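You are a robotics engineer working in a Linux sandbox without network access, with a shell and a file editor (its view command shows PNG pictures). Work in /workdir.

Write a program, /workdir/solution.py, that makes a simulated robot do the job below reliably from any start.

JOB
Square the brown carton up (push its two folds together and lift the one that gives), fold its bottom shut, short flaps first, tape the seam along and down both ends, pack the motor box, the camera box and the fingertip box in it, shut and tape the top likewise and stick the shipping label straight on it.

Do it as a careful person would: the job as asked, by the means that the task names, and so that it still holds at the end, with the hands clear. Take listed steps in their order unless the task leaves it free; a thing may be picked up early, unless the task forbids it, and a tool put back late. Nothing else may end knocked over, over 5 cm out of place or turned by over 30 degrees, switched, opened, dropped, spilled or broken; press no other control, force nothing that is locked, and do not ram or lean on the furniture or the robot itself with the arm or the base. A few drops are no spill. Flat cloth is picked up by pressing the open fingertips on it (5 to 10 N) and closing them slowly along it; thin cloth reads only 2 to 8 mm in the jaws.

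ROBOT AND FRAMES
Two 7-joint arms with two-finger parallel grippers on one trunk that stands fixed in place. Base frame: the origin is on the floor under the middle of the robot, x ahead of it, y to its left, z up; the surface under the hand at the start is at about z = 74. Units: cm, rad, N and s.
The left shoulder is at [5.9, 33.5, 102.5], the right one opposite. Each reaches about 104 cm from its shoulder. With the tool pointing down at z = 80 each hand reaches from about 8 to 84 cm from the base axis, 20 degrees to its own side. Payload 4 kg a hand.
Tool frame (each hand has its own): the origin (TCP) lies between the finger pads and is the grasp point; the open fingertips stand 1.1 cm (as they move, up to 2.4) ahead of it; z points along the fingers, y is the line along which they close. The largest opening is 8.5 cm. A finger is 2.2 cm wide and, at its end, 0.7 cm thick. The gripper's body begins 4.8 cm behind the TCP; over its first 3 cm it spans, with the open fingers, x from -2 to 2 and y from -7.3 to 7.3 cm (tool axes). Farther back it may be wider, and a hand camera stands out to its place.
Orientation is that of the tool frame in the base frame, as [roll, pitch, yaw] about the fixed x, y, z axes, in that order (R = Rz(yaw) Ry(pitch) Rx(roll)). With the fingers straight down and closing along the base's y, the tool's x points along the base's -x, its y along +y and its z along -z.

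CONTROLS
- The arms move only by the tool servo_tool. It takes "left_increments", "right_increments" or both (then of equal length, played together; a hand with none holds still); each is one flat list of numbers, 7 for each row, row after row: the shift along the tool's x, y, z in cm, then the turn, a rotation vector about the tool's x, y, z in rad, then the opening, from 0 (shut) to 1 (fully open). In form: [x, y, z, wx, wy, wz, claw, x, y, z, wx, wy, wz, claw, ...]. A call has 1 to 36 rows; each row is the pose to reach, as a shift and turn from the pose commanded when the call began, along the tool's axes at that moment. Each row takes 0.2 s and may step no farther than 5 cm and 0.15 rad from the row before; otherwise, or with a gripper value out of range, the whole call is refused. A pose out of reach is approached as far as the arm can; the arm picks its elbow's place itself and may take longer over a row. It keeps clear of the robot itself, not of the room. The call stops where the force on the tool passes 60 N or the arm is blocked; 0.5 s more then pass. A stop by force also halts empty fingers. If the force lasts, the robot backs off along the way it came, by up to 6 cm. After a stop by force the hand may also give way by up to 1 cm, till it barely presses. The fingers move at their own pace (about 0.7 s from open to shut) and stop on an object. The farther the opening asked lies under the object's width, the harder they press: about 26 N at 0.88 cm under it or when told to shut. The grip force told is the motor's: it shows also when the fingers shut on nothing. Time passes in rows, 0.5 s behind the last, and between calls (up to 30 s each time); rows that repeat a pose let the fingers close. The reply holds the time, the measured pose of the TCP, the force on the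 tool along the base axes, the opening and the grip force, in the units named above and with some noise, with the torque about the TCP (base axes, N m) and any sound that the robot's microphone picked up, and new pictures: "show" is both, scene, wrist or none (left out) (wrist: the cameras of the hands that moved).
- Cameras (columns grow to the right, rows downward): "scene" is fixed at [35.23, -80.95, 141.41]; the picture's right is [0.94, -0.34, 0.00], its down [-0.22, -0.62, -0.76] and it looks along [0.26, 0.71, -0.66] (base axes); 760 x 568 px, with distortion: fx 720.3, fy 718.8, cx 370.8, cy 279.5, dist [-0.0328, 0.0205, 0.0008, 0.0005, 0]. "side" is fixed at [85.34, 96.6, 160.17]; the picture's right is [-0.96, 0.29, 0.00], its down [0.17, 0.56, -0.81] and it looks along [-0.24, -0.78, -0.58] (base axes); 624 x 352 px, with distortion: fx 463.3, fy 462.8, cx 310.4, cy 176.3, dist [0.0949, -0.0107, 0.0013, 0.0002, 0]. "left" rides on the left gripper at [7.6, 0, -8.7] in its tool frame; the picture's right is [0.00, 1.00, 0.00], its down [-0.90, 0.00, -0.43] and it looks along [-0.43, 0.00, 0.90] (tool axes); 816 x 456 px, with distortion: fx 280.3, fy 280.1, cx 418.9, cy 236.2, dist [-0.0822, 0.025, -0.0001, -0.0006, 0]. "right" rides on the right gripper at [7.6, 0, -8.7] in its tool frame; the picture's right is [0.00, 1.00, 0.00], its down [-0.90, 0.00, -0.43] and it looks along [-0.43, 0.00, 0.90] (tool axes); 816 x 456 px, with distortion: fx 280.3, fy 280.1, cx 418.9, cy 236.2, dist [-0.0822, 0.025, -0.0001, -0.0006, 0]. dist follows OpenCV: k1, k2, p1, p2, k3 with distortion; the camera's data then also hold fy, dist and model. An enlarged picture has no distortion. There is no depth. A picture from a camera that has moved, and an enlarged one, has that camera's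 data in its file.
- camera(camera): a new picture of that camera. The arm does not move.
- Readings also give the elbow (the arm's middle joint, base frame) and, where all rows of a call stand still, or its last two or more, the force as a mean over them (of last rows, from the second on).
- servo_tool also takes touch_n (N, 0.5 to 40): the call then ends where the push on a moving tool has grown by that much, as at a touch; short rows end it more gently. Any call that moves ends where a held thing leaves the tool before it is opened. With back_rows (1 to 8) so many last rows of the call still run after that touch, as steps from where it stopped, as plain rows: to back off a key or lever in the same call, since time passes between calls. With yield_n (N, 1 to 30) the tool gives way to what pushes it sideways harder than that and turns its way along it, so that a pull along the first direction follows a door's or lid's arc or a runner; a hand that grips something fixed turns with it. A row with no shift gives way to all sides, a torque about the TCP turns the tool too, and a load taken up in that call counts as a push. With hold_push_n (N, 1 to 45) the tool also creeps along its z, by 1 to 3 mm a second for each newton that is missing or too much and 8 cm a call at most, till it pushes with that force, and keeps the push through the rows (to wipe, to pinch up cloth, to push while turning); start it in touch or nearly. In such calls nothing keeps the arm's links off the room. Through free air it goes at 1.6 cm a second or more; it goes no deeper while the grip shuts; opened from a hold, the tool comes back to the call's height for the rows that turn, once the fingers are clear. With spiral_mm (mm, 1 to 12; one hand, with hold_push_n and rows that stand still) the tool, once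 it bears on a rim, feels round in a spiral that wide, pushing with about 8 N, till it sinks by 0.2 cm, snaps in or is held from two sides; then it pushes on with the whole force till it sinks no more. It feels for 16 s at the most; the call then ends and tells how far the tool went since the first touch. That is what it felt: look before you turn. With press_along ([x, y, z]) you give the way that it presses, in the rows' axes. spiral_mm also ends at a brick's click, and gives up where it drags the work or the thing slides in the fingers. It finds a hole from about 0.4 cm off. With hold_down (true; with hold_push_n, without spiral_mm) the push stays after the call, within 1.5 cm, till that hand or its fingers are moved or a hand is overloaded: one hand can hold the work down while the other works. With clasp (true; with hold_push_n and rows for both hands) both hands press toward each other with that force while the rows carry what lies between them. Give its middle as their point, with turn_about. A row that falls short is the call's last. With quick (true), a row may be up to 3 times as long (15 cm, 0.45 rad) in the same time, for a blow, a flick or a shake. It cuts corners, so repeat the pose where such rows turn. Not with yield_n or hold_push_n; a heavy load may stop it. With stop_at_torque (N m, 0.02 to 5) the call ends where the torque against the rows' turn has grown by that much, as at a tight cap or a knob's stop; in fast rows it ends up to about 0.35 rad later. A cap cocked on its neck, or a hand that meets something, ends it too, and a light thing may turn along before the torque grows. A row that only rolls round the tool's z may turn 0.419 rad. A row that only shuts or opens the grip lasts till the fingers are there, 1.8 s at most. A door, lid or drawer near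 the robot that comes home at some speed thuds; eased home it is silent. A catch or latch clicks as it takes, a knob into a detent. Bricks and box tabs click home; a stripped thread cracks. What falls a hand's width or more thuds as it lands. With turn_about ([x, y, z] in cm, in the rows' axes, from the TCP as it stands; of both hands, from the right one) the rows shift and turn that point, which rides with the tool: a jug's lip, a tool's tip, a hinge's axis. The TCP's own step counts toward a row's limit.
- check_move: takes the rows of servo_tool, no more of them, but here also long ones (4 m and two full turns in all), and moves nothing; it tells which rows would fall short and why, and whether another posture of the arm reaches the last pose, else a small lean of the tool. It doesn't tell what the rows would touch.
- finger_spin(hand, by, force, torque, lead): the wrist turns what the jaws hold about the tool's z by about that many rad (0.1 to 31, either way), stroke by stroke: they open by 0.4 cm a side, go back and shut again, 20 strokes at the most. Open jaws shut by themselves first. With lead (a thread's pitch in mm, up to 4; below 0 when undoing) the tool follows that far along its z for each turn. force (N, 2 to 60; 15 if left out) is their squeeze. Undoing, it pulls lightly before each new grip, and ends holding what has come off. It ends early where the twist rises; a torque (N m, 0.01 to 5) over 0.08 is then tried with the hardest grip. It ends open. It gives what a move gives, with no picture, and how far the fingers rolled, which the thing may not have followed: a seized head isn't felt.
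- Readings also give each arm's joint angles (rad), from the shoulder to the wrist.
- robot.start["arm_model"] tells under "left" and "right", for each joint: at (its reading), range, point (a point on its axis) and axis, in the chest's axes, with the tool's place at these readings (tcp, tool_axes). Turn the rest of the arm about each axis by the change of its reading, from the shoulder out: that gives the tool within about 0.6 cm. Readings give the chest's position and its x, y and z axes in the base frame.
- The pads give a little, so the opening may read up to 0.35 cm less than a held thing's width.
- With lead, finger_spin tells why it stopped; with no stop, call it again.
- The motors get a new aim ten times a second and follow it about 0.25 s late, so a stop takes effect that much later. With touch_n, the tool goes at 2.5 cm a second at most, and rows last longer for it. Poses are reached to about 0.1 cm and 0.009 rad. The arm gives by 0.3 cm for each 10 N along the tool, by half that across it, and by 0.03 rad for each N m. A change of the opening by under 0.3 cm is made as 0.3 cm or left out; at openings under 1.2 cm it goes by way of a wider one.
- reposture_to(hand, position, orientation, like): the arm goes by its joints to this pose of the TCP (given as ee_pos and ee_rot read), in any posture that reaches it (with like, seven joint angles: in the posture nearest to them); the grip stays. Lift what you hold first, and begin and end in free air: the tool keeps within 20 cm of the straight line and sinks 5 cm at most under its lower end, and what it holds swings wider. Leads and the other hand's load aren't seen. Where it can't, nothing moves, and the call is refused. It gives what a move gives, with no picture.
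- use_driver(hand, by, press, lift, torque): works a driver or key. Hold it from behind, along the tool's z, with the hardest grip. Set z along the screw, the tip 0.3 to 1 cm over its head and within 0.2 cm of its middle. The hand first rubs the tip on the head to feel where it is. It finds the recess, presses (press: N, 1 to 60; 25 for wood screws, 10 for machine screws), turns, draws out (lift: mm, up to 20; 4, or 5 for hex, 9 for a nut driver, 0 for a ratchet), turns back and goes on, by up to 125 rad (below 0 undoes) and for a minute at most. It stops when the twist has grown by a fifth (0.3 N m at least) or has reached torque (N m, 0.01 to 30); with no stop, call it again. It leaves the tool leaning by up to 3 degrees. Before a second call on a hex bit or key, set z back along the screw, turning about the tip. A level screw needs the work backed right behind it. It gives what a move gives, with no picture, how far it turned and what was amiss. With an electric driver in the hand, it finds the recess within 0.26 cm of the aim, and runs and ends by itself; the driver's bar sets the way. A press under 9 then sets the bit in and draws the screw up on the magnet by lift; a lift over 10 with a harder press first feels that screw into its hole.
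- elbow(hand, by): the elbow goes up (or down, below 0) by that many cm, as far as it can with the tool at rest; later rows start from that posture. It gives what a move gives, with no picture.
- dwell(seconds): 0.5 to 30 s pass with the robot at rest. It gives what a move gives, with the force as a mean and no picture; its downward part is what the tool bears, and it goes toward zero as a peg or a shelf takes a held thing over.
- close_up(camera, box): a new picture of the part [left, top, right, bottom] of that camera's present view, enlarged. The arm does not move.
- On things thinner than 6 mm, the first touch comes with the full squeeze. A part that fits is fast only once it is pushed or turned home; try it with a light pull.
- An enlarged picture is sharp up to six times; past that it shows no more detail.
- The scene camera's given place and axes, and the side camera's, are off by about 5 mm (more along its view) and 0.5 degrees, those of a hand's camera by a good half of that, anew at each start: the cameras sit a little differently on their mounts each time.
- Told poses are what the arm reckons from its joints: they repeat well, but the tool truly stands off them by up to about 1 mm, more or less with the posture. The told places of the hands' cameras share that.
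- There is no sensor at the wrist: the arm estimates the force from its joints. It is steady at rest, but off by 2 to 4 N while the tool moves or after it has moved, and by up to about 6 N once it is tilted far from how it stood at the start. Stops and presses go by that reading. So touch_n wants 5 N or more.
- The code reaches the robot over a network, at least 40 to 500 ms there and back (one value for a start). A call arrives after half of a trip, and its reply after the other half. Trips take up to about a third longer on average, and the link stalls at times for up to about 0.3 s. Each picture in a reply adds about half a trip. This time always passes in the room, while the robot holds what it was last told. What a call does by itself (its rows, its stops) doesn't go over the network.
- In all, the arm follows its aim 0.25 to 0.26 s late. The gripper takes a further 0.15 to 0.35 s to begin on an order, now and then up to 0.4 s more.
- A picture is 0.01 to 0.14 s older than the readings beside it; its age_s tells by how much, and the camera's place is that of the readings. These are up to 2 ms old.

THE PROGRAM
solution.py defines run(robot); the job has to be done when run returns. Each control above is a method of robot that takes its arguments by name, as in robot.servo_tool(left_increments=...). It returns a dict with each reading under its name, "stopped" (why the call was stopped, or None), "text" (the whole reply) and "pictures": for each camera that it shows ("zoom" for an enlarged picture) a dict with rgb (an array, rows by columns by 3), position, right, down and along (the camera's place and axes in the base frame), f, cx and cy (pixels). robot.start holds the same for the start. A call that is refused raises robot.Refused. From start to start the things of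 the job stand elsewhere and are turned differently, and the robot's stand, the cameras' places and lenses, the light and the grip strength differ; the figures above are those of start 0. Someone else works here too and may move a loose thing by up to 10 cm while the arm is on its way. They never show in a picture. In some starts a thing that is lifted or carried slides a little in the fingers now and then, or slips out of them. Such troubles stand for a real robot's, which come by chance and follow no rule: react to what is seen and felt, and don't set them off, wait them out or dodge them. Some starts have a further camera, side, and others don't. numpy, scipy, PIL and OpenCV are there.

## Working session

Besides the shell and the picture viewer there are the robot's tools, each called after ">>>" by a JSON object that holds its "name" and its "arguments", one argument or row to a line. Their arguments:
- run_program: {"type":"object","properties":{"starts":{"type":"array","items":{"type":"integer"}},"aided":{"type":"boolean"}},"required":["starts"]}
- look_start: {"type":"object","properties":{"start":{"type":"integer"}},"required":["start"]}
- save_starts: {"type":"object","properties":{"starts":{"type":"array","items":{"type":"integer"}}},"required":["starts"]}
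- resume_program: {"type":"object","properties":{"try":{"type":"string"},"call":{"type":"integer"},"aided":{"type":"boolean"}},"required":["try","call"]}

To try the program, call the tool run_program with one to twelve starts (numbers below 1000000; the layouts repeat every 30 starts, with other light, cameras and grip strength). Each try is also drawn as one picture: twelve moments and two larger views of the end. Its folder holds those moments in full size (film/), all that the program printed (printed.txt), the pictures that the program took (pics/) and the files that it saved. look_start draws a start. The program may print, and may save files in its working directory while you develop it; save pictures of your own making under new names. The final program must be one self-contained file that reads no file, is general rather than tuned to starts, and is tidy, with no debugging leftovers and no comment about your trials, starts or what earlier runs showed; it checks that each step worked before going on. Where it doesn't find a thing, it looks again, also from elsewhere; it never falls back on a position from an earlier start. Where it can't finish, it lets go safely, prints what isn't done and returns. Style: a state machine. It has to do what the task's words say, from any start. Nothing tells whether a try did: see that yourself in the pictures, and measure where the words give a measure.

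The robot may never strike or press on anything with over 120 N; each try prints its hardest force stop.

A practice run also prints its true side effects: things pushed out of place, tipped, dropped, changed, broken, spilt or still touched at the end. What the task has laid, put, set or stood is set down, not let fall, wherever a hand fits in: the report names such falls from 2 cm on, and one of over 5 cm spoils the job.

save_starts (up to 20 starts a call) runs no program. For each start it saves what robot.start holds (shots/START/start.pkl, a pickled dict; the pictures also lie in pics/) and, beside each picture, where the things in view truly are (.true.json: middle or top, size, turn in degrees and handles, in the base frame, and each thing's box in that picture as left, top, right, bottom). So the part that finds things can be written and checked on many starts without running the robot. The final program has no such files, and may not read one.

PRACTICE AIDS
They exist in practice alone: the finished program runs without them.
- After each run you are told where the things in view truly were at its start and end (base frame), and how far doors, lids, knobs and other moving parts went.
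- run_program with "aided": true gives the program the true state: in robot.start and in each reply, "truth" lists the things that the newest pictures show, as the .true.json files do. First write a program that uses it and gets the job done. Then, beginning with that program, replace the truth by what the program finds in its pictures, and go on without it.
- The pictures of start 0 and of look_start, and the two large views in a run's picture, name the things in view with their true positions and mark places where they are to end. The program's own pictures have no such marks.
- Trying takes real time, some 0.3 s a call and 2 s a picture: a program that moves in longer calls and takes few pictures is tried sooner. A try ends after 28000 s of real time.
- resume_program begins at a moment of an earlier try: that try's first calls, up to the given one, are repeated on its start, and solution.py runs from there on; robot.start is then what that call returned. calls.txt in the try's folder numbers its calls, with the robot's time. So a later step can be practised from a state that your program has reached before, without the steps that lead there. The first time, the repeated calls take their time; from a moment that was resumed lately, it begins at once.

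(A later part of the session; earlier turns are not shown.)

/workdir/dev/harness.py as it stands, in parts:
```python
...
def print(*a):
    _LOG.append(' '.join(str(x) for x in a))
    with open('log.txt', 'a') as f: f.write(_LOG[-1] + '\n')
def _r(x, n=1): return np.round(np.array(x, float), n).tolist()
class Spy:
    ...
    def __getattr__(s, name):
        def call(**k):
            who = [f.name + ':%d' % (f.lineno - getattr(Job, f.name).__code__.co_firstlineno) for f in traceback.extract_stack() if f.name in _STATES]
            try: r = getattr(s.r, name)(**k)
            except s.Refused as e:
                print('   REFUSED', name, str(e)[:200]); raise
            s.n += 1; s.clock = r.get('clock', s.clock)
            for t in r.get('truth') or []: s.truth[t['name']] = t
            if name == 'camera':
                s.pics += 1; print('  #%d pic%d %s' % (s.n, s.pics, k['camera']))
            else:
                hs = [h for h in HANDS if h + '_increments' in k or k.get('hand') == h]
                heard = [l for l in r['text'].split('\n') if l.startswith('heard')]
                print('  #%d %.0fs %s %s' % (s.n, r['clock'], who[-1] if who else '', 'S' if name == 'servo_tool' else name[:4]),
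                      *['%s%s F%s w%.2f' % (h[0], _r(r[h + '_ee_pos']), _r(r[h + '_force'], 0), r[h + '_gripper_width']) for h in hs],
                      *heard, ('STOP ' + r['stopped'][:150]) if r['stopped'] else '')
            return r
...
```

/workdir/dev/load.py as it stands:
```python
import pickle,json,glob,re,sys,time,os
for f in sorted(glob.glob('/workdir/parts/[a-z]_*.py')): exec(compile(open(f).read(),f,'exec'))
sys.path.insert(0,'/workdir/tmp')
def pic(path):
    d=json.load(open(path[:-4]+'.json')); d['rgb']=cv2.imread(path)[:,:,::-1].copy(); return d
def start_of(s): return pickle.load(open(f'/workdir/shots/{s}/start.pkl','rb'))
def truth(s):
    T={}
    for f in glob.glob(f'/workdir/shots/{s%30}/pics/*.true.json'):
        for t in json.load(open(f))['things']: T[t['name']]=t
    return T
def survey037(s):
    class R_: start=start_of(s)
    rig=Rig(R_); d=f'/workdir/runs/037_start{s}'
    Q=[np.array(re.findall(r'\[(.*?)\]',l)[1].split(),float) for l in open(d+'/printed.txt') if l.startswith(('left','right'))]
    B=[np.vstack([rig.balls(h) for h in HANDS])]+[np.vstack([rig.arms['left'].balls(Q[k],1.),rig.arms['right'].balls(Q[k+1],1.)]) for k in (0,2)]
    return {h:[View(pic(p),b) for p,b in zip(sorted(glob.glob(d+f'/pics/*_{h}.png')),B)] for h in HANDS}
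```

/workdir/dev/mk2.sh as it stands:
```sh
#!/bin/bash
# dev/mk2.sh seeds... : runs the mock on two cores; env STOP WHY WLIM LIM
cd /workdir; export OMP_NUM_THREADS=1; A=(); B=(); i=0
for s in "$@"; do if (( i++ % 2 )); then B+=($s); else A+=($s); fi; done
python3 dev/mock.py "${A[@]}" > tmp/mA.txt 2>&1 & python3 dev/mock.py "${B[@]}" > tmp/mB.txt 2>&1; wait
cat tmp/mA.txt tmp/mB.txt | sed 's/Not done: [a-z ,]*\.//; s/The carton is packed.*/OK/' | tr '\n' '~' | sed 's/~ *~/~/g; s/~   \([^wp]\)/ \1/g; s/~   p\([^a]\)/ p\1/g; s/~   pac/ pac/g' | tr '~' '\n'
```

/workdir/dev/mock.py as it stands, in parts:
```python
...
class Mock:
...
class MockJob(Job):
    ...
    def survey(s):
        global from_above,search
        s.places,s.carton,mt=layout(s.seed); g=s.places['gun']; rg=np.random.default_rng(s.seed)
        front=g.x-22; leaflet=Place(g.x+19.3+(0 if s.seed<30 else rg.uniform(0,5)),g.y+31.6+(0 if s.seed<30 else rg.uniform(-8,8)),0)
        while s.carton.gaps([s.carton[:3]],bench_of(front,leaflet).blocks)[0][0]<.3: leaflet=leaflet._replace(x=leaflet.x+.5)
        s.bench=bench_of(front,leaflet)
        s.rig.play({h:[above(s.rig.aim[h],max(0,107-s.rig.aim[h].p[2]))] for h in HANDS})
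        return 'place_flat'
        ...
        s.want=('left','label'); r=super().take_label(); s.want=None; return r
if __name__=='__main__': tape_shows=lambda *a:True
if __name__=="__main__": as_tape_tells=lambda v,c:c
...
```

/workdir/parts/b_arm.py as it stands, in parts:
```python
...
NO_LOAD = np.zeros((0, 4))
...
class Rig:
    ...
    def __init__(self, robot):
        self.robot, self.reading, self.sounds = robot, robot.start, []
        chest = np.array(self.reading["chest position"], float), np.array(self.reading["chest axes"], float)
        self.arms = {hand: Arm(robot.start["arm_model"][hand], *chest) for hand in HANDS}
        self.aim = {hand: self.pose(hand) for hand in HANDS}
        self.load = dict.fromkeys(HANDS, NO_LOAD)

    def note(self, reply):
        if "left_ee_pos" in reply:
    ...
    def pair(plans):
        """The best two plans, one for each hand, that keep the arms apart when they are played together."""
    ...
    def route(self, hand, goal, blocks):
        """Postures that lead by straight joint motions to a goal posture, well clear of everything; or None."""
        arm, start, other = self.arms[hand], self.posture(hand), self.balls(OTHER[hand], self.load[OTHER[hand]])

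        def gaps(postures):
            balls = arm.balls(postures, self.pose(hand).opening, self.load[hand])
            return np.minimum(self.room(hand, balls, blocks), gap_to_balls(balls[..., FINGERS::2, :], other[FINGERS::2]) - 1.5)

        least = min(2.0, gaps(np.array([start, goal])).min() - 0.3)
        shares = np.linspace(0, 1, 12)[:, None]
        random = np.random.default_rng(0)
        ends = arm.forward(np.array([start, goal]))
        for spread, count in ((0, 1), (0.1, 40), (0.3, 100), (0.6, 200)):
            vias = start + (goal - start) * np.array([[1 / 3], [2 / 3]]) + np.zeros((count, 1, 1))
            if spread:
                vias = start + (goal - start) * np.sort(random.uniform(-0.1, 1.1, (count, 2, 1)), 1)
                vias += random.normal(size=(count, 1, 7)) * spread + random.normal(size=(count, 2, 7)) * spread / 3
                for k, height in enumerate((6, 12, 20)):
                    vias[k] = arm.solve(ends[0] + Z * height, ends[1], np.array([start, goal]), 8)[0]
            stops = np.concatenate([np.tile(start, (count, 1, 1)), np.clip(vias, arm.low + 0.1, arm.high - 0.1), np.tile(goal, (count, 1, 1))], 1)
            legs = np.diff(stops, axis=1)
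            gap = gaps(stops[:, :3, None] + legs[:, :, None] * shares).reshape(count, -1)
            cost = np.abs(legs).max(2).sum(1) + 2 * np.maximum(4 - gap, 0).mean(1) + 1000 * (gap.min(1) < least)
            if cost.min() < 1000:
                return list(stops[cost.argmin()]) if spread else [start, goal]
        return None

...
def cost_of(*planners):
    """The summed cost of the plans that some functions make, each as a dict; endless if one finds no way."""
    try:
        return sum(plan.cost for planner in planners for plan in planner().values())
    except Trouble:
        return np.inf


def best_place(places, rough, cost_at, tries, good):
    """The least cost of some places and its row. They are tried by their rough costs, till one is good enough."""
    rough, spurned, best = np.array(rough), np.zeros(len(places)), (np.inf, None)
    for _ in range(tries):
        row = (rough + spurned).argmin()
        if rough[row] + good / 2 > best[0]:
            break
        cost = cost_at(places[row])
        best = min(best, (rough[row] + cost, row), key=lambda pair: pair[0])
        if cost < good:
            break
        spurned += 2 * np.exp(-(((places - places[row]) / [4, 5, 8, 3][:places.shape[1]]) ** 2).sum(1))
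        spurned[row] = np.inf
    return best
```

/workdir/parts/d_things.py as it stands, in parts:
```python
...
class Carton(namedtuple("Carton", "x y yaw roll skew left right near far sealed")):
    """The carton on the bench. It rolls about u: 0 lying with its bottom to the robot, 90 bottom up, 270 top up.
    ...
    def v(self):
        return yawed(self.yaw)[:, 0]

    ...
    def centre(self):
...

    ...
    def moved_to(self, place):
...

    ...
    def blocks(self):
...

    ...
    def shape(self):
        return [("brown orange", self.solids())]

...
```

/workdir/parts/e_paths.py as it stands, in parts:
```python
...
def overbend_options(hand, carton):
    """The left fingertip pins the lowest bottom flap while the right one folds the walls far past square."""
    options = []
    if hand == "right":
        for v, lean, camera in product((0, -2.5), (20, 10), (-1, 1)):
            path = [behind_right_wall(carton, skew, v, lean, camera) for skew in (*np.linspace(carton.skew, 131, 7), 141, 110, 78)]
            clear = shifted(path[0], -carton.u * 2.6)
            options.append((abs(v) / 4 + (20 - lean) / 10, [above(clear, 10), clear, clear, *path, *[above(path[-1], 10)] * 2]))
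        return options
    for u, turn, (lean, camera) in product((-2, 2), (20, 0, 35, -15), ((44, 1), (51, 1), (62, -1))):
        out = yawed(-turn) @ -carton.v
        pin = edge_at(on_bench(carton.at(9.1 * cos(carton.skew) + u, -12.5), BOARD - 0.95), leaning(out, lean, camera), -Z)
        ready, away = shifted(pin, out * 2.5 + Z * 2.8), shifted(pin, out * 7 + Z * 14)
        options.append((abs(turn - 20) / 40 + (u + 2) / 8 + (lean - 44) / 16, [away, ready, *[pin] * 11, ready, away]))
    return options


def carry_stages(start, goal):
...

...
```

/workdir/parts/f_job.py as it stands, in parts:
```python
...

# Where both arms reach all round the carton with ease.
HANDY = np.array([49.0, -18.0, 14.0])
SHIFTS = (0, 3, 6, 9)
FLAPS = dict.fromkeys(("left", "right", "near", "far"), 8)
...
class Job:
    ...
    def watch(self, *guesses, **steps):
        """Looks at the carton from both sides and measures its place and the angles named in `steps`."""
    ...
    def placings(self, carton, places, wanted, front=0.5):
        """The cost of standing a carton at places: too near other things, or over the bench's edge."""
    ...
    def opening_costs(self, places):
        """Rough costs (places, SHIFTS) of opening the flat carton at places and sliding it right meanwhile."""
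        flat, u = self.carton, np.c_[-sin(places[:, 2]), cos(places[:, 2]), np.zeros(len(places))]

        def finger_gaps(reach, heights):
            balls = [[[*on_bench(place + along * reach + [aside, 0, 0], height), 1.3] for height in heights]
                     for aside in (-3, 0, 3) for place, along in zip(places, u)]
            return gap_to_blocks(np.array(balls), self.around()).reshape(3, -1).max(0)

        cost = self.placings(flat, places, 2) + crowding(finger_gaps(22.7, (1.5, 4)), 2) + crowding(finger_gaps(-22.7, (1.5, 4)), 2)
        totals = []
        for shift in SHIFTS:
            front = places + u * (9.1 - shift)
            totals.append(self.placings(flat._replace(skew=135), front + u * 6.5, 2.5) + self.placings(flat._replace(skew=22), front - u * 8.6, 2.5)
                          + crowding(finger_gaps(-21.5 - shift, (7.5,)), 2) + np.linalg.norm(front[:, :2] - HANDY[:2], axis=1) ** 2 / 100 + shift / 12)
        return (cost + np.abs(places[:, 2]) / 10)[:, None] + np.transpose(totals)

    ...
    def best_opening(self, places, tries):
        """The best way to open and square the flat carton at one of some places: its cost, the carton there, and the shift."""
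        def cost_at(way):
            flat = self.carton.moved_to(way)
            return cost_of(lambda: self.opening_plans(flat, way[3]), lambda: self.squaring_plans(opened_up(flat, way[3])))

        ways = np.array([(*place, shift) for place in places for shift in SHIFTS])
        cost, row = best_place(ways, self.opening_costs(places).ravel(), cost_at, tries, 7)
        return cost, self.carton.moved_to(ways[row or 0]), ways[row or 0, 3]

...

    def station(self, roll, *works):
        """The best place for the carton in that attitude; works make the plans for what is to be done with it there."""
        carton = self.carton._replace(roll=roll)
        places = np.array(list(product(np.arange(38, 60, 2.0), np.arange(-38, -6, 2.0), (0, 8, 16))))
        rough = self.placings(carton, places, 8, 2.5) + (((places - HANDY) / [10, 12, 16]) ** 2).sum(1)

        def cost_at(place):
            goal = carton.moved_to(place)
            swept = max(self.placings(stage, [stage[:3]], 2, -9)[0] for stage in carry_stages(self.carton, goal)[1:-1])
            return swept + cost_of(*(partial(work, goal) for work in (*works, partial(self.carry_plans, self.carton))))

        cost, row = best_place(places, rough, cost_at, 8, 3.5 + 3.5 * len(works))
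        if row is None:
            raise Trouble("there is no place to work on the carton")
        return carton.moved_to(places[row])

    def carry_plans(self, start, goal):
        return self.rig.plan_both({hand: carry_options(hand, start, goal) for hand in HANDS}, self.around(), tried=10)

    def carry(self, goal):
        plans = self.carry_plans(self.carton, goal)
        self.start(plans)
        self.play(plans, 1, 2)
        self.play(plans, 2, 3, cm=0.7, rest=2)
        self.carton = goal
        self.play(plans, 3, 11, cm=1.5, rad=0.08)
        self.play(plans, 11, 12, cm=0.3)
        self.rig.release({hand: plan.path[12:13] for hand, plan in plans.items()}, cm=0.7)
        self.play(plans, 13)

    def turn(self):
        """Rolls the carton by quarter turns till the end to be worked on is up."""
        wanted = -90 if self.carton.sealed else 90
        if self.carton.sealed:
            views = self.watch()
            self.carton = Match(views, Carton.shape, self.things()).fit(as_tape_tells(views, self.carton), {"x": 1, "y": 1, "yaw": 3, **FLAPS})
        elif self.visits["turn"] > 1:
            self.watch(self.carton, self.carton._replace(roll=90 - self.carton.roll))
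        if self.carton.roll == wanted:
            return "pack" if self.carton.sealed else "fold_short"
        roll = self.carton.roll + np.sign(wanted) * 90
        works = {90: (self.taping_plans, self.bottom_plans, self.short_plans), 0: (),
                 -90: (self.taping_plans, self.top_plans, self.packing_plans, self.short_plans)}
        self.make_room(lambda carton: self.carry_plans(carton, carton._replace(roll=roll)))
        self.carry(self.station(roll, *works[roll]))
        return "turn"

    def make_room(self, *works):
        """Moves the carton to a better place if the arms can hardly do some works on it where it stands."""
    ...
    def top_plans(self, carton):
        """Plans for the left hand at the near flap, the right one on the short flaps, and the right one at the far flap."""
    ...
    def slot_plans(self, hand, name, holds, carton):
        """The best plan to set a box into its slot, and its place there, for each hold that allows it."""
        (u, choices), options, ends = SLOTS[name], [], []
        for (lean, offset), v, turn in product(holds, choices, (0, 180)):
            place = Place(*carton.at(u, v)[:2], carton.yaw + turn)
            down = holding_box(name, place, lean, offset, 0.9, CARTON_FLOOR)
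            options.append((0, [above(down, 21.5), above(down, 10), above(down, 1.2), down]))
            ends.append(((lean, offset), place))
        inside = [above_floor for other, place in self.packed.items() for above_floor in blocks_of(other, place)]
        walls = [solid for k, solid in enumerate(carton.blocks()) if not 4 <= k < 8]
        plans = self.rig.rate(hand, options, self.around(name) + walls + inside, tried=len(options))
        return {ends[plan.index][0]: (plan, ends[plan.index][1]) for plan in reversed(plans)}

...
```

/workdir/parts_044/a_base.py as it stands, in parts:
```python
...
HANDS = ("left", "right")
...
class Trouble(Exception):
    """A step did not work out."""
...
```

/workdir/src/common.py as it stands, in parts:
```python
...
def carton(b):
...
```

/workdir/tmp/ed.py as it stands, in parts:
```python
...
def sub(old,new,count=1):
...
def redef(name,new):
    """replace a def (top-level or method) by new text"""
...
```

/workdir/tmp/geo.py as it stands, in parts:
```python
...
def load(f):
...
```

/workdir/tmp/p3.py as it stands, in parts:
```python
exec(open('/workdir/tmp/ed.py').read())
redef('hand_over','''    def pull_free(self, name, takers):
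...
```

```bash
cd /workdir; python3 - <<'EOF'
exec(open('/workdir/tmp/ed.py').read())
sub('''# Where both arms reach all round the carton with ease.
HANDY = np.array([49.0, -18.0, 14.0])
''','''# Where the arms reach all round the carton with ease, and the narrower range in which they can tape it: middle and spread.
HANDY = np.array([[47.0, -19.0, 8.0], [10, 12, 16]])
HANDY_FOR_TAPE = np.array([[48.0, -18.0, 17.0], [5, 8, 7]])
''')
sub('np.linalg.norm(front[:, :2] - HANDY[:2], axis=1) ** 2 / 100','np.linalg.norm(front[:, :2] - [49, -18], axis=1) ** 2 / 100')
redef('station','''    def station(self, roll, *works):
        """The best place for the carton in that attitude; works make the plans for what is to be done there, the last first."""
        carton, (middle, spread) = self.carton._replace(roll=roll), HANDY_FOR_TAPE if self.taping_plans in works else HANDY
        places = np.array(list(product(np.arange(38, 60, 2.0), np.arange(-36, -6, 2.0), (0, 7, 13, 18, 24))))
        rough = self.placings(carton, places, 7, -0.5) + (((places - middle) / spread) ** 2).sum(1)

        def cost_at(place):
            goal = carton.moved_to(place)
            swept = max(self.placings(stage, [stage[:3]], 2, -9)[0] for stage in carry_stages(self.carton, goal)[1:-1])
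            return swept + cost_of(*(partial(work, goal) for work in (*works, partial(self.carry_plans, self.carton))))

        cost, row = best_place(places, rough, cost_at, 8, 3 + 4.8 * len(works))
        if row is not None:
            return carton.moved_to(places[row])
        if len(works) < 2:
            raise Trouble("there is no place to work on the carton")
        return self.station(roll, *works[1:])
''')
redef('make_room','''    def make_room(self, work):
        """Moves the carton to a better place if the arms can hardly do a work on it where it stands."""
        key = work.__name__, len(self.done)
        if cost_of(partial(work, self.carton)) > 12 + 6 * self.visits[key]:
            self.visits[key] += 1
            self.carry(self.station(self.carton.roll, work))
            self.watch()
''')
sub('''        works = {90: (self.taping_plans, self.bottom_plans, self.short_plans), 0: (),
                 -90: (self.taping_plans, self.top_plans, self.packing_plans, self.short_plans)}
        self.make_room(lambda carton: self.carry_plans(carton, carton._replace(roll=roll)))
''','''        works = {90: (self.taping_plans, self.bottom_plans, self.short_plans), 0: (self.rolling_plans,),
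                 -90: (self.taping_plans, self.top_plans, self.short_plans, self.packing_plans)}
        self.make_room(self.rolling_plans)
''')
sub('''    def carry(self, goal):''','''    def rolling_plans(self, carton):
        return self.carry_plans(carton, carton._replace(roll=carton.roll + (-90 if carton.sealed else 90)))

    def carry(self, goal):''')
redef('best_place','''def best_place(places, rough, cost_at, tries, good):
    """The least cost of some places and its row. They are tried by their rough costs, till one is good enough."""
    rough, spurned, best = np.array(rough), np.zeros(len(places)), (np.inf, None)
    for tried in range(min(3 * tries, len(places))):
        row = (rough + spurned).argmin()
        if rough[row] + good / 2 > best[0] or (tried >= tries and best[0] < 2 * good):
            break
        cost = cost_at(places[row])
        best = min(best, (rough[row] + cost, row), key=lambda pair: pair[0])
        if cost < good:
            break
        spurned += 2 * np.exp(-(((places - places[row]) / [4, 5, 8, 3][:places.shape[1]]) ** 2).sum(1))
        spurned[row] = np.inf
    return best
''')
sub('''product((-2, 2), (20, 0, 35, -15), ((44, 1), (51, 1), (62, -1))):''','''product((-2, -4.5), (0, 10, 22, -10), ((44, 1), (48, 1), (62, -1))):''')
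sub('''abs(turn - 20) / 40 + (u + 2) / 8 + (lean - 44) / 16''','''abs(turn - 10) / 40 - (u + 2) / 8 + (lean - 44) / 16''')
sub('''        walls = [solid for k, solid in enumerate(carton.blocks()) if not 4 <= k < 8]
''','''        yielding = carton._replace(skew=90, **{flap: max(getattr(carton, flap) - 9, -2) for flap in FLAPS})
        walls = [solid for k, solid in enumerate(yielding.blocks()) if not 4 <= k < 8]
''')
sub('''        random = np.random.default_rng(0)
''','')
sub('''for spread, count in ((0, 1), (0.1, 40), (0.3, 100), (0.6, 200)):''','''for spread, count in ((0, 1), (0.1, 40), (0.3, 100), (0.6, 200), (0.4, 300), (0.8, 300), (1.1, 300)):''')
sub('np.sort(random.uniform','np.sort(self.random.uniform')
sub('''vias += random.normal(size=(count, 1, 7)) * spread + random.normal(size=(count, 2, 7)) * spread / 3''','''vias += self.random.normal(size=(count, 1, 7)) * spread + self.random.normal(size=(count, 2, 7)) * spread / 3''')
sub('''        self.load = dict.fromkeys(HANDS, NO_LOAD)

    def note''','''        self.load, self.random = dict.fromkeys(HANDS, NO_LOAD), np.random.default_rng(0)

    def note''')
EOF
python3 - <<'EOF'
import re
s=open('/workdir/dev/harness.py').read()
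s=s.replace("""            if name == 'camera':""","""            if 'left_joint angles' in r and name != 'camera':
                with open('q.txt', 'a') as f: f.write(repr((s.n, name, _r(r['left_joint angles'], 3), _r(r['right_joint angles'], 3))) + '\\n')
            if name == 'camera':""",1)
s=s.replace("print('   REFUSED', name, str(e)[:200])","print('   REFUSED', name, str(e)[:60], k.get('hand'), _r(k.get('like', []), 2))")
open('/workdir/dev/harness.py','w').write(s)
EOF
grep -n "make_room" parts/f_job.py; (LIM=5 timeout 570 dev/mk2.sh 1 5 4 16 23 9 24 18 > tmp/mock1.txt 2>&1; cat tmp/mock1.txt | cut -c1-400)
```

```text
369:        self.make_room(self.rolling_plans)
373:    def make_room(self, work):
394:        self.make_room(self.short_plans)
416:        self.make_room(self.bottom_plans)
439:        self.make_room(self.top_plans)
464:            self.make_room(self.taping_plans)
== 1  @90(44,-18,18)[14] sim 522 s, 206 calls, cpu 54
== 4  @90(46,-18,18)[14] sim 510 s, 201 calls, cpu 46
== 23  @90(50,-22,13)[20, 15] sim 606 s, 200 calls, cpu 55
== 24  @90(44,-24,18)[18, 13, 13] sim 592 s, 204 calls, cpu 59
== 5 place_flat: there is no room to open the carton 
   sim 9 s, 4 calls, cpu 52
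== 16  @90(46,-18,18)[12] sim 505 s, 198 calls, cpu 42
== 9  @90(52,-18,18)[16] sim 561 s, 189 calls, cpu 36
== 18  @90(46,-18,18)[14] sim 510 s, 196 calls, cpu 36
```

```bash
cd /workdir; sed -i "s/^if __name__=='__main__': tape_shows=lambda \*a:True/if __name__=='__main__': tape_shows=lambda *a:True; short_flap_angle=lambda *a:95/" dev/mock.py; (LIM=5 timeout 570 dev/mk2.sh 1 4 16 23 9 24 18 7 > tmp/mock1.txt 2>&1; cat tmp/mock1.txt | cut -c1-400); python3 - <<'EOF'
exec(open('/workdir/dev/load.py').read())
for s in (5,1):
    T=truth(s); print({k:(v['centre'],v['yaw']) for k,v in T.items() if 'flap' not in k and 'wall' not in k})
EOF
```

```text
== 1 OK @90(44,-18,18)[14] @0(38,-28,0)[11, 99, 5] @-90(44,-18,18)[24, 28, 24, 99, 32, 99, 99, 99] pack.r0:6.4 sim 896 s, 339 calls, cpu 87
== 16 OK @90(46,-18,18)[12] @0(44,-24,0)[8, 10, 10, 20, 99, 5] @-90(46,-18,18)[23, 99, 23, 32, 24, 25, 99, 27] sim 898 s, 344 calls, cpu 93
== 9 OK @90(52,-18,18)[16] @0(46,-20,7)[6] @-90(52,-12,18)[28, 25, 22] sim 851 s, 315 calls, cpu 58
== 18 OK @90(46,-18,18)[14] @0(44,-16,0)[12, 15, 8, 99, 7] @-90(46,-18,18)[27, 99, 32, 99, 28, 29, 99, 99] turn.r15:6.3 take_label.l7:6.6 sim 888 s, 325 calls, cpu 73
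== 4 OK @90(46,-18,18)[14] @0(44,-24,0)[12, 17, 7] @-90(46,-10,18)[99, 99, 35, 99, 99, 32, 99, 99] turn.l20:11.1 take_label.l3:5.7 sim 840 s, 325 calls, cpu 90
== 23 OK @90(50,-22,13)[20, 15] @0(48,-28,7)[5] @-90(52,-24,24)[29, 37, 29, 27, 99, 99, 42, 99] sim 876 s, 328 calls, cpu 85
== 24 OK @90(44,-24,18)[18, 13, 13] @0(46,-26,7)[7] @-90(44,-24,18)[31, 99, 30, 30, 99, 99, 99, 35] fold_top.l1:7.8 sim 862 s, 333 calls, cpu 94
== 7 OK @90(52,-22,18)[16] @0(46,-22,7)[7] @-90(52,-22,18)[23, 24, 37, 99, 99, 24, 31, 99] sim 899 s, 340 calls, cpu 80Traceback (most recent call last):
  File "<stdin>", line 3, in <module>
KeyError: 'centre'
```

```bash
cd /workdir; cat > tmp/v.py <<'EOF'
import sys
args=sys.argv[1:]; sys.argv=sys.argv[:1]; __name__='x'
exec(open('/workdir/dev/mock.py').read())
for seed in map(int,args):
    m=Mock(start_of(seed%30)); job=MockJob(m,seed,0); job.survey()
    print('==',seed,'front',job.bench.front,'leaflet',job.bench.blocks[0].centre.round(),{k:np.round(v).tolist() for k,v in job.places.items() if k not in('label','tape roll')})
    top=Carton(0,0,0,-90,90,0,0,0,0,True); job.carton=top.moved_to((44,-24,0))._replace(roll=0)
    for pl in ((46,-18,18),(44,-18,13),(44,-24,13)):
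        c=top.moved_to(pl); os.environ['WHY']=''
        print(pl,[round(float(_co(lambda:f(c))),1) for f in (job.taping_plans,job.top_plans,job.short_plans,job.packing_plans,partial(job.carry_plans,job.carton))])
        if pl[0]==46:
            os.environ['WHY']='top_plans,carry_plans'; os.environ['WLIM']='3'; _co(lambda:job.top_plans(c)); _co(lambda:job.carry_plans(job.carton,c))
EOF
export OMP_NUM_THREADS=1; python3 tmp/v.py 4 18  > tmp/fA.txt 2>&1 & python3 tmp/v.py 24 1 > tmp/fB.txt 2>&1; wait; cat tmp/fA.txt tmp/fB.txt | cut -c1-260
```

```text
== 4 front 23.9 leaflet [ 71. -18.  87.] {'motor box': [41.0, 39.0, -169.0], 'camera box': [38.0, 28.0, 19.0], 'fingertip box': [35.0, 17.0, -3.0], 'feeder': [47.0, 18.0, 2.0], 'gun': [46.0, -50.0, 10.0]}
(46, -18, 18) [4.9, 4.4, 1.4, 6.3, inf]
   why ['carry_plans'] right cost [] opt 10 gap -0.3 step 11.0 block -0.3 [ 49. -48.  77.] [10. 10.  6.] ball 32 [ 50. -43.  82.   2.] beside 99.0 strain 1.2 reach 36-61 [-0.8  1.  -0.9  1.2  0.1  1.8 -1.8]
(44, -18, 13) [7.8, 4.3, 1.4, 6.3, inf]
(44, -24, 13) [9.3, 4.8, 1.3, 7.2, inf]
== 18 front 23.9 leaflet [ 71. -18.  87.] {'motor box': [32.0, 13.0, -176.0], 'camera box': [43.0, 31.0, 10.0], 'fingertip box': [34.0, 22.0, -31.0], 'feeder': [56.0, 16.0, -16.0], 'gun': [46.0, -50.0, 10.0]}
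(46, -18, 18) [4.9, 4.3, 1.3, 6.2, inf]
   why ['carry_plans'] right cost [] opt 10 gap -0.3 step 11.0 block -0.3 [ 49. -48.  77.] [10. 10.  6.] ball 32 [ 50. -43.  82.   2.] beside 99.0 strain 1.2 reach 36-61 [-0.8  1.  -0.9  1.2  0.1  1.8 -1.8]
(44, -18, 13) [7.7, 4.2, 1.4, 6.2, inf]
(44, -24, 13) [9.3, 4.8, 1.3, 7.2, inf]
== 24 front 28.9 leaflet [ 76. -33.  87.] {'motor box': [38.0, -4.0, 33.0], 'camera box': [47.0, 10.0, 52.0], 'fingertip box': [37.0, 10.0, 112.0], 'feeder': [58.0, 1.0, 13.0], 'gun': [51.0, -65.0, 10.0]}
(46, -18, 18) [inf, 4.9, 1.7, 6.1, inf]
   why ['carry_plans'] left cost [] opt 20 gap -1.0 step 1.3 block -1.0 [58.  1. 82.] [11.  9.  0.] ball 15 [53. -4. 82.  2.] beside 99.0 strain 1.4 reach 29-68 [ 0.4  0.9 -0.7  2.4  2.5  0.9  1.4]
(44, -18, 13) [inf, 4.8, 1.6, 6.1, inf]
(44, -24, 13) [9.7, 5.9, 1.5, 7.0, 8.7]
== 1 front 18.9 leaflet [ 66. -33.  87.] {'motor box': [30.0, 0.0, -42.0], 'camera box': [31.0, 16.0, 136.0], 'fingertip box': [39.0, 7.0, 89.0], 'feeder': [52.0, 6.0, -8.0], 'gun': [41.0, -65.0, 10.0]}
(46, -18, 18) [5.3, inf, 1.4, 6.1, 4.6]
   pair ['top_plans'] gap -2.4 step 0.0 opts 1 0 costs 1.4 0.1 balls 27 42 [ 13. -12. 125.   5.]
   why ['carry_plans'] left cost 3.3 opt 20 gap 0.8 step 1.0 block 0.8 [54.  5. 78.] [11. 12.  8.] ball 15 [53. -3. 82.  2.] beside 99.0 strain 1.4 reach 29-68 [ 0.4  0.9 -0.7  2.4  2.5  0.9  1.4]
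(44, -18, 13) [8.2, 4.7, 1.3, 6.1, 4.9]
(44, -24, 13) [9.5, inf, 1.2, 7.0, 3.8]
```

```bash
cd /workdir && wc -l parts/*.py && cat mk.sh && cat dev/mk2.sh && nproc
```

```text
   144 parts/a_base.py
   385 parts/b_arm.py
   251 parts/c_vision.py
   225 parts/d_things.py
   260 parts/e_paths.py
   851 parts/f_job.py
  2116 total
#!/bin/bash
# ./mk.sh [statefile|-] [stop_at]   builds solution.py with the dev harness
cd /workdir; cat parts/[a-z]_*.py dev/harness.py > solution.py
if [ -n "$1" ] && [ "$1" != - ]; then python3 -c "import sys;print('RESUME =',repr(open(sys.argv[1]).read()))" $1 >> solution.py; fi
if [ -n "$2" ]; then echo "STOP_AT = '$2'" >> solution.py; fi
python3 -m py_compile solution.py && echo built
#!/bin/bash
# dev/mk2.sh seeds... : runs the mock on two cores; env STOP WHY WLIM LIM
cd /workdir; export OMP_NUM_THREADS=1; A=(); B=(); i=0
for s in "$@"; do if (( i++ % 2 )); then B+=($s); else A+=($s); fi; done
python3 dev/mock.py "${A[@]}" > tmp/mA.txt 2>&1 & python3 dev/mock.py "${B[@]}" > tmp/mB.txt 2>&1; wait
cat tmp/mA.txt tmp/mB.txt | sed 's/Not done: [a-z ,]*\.//; s/The carton is packed.*/OK/' | tr '\n' '~' | sed 's/~ *~/~/g; s/~   \([^wp]\)/ \1/g; s/~   p\([^a]\)/ p\1/g; s/~   pac/ pac/g' | tr '~' '\n'
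2
```

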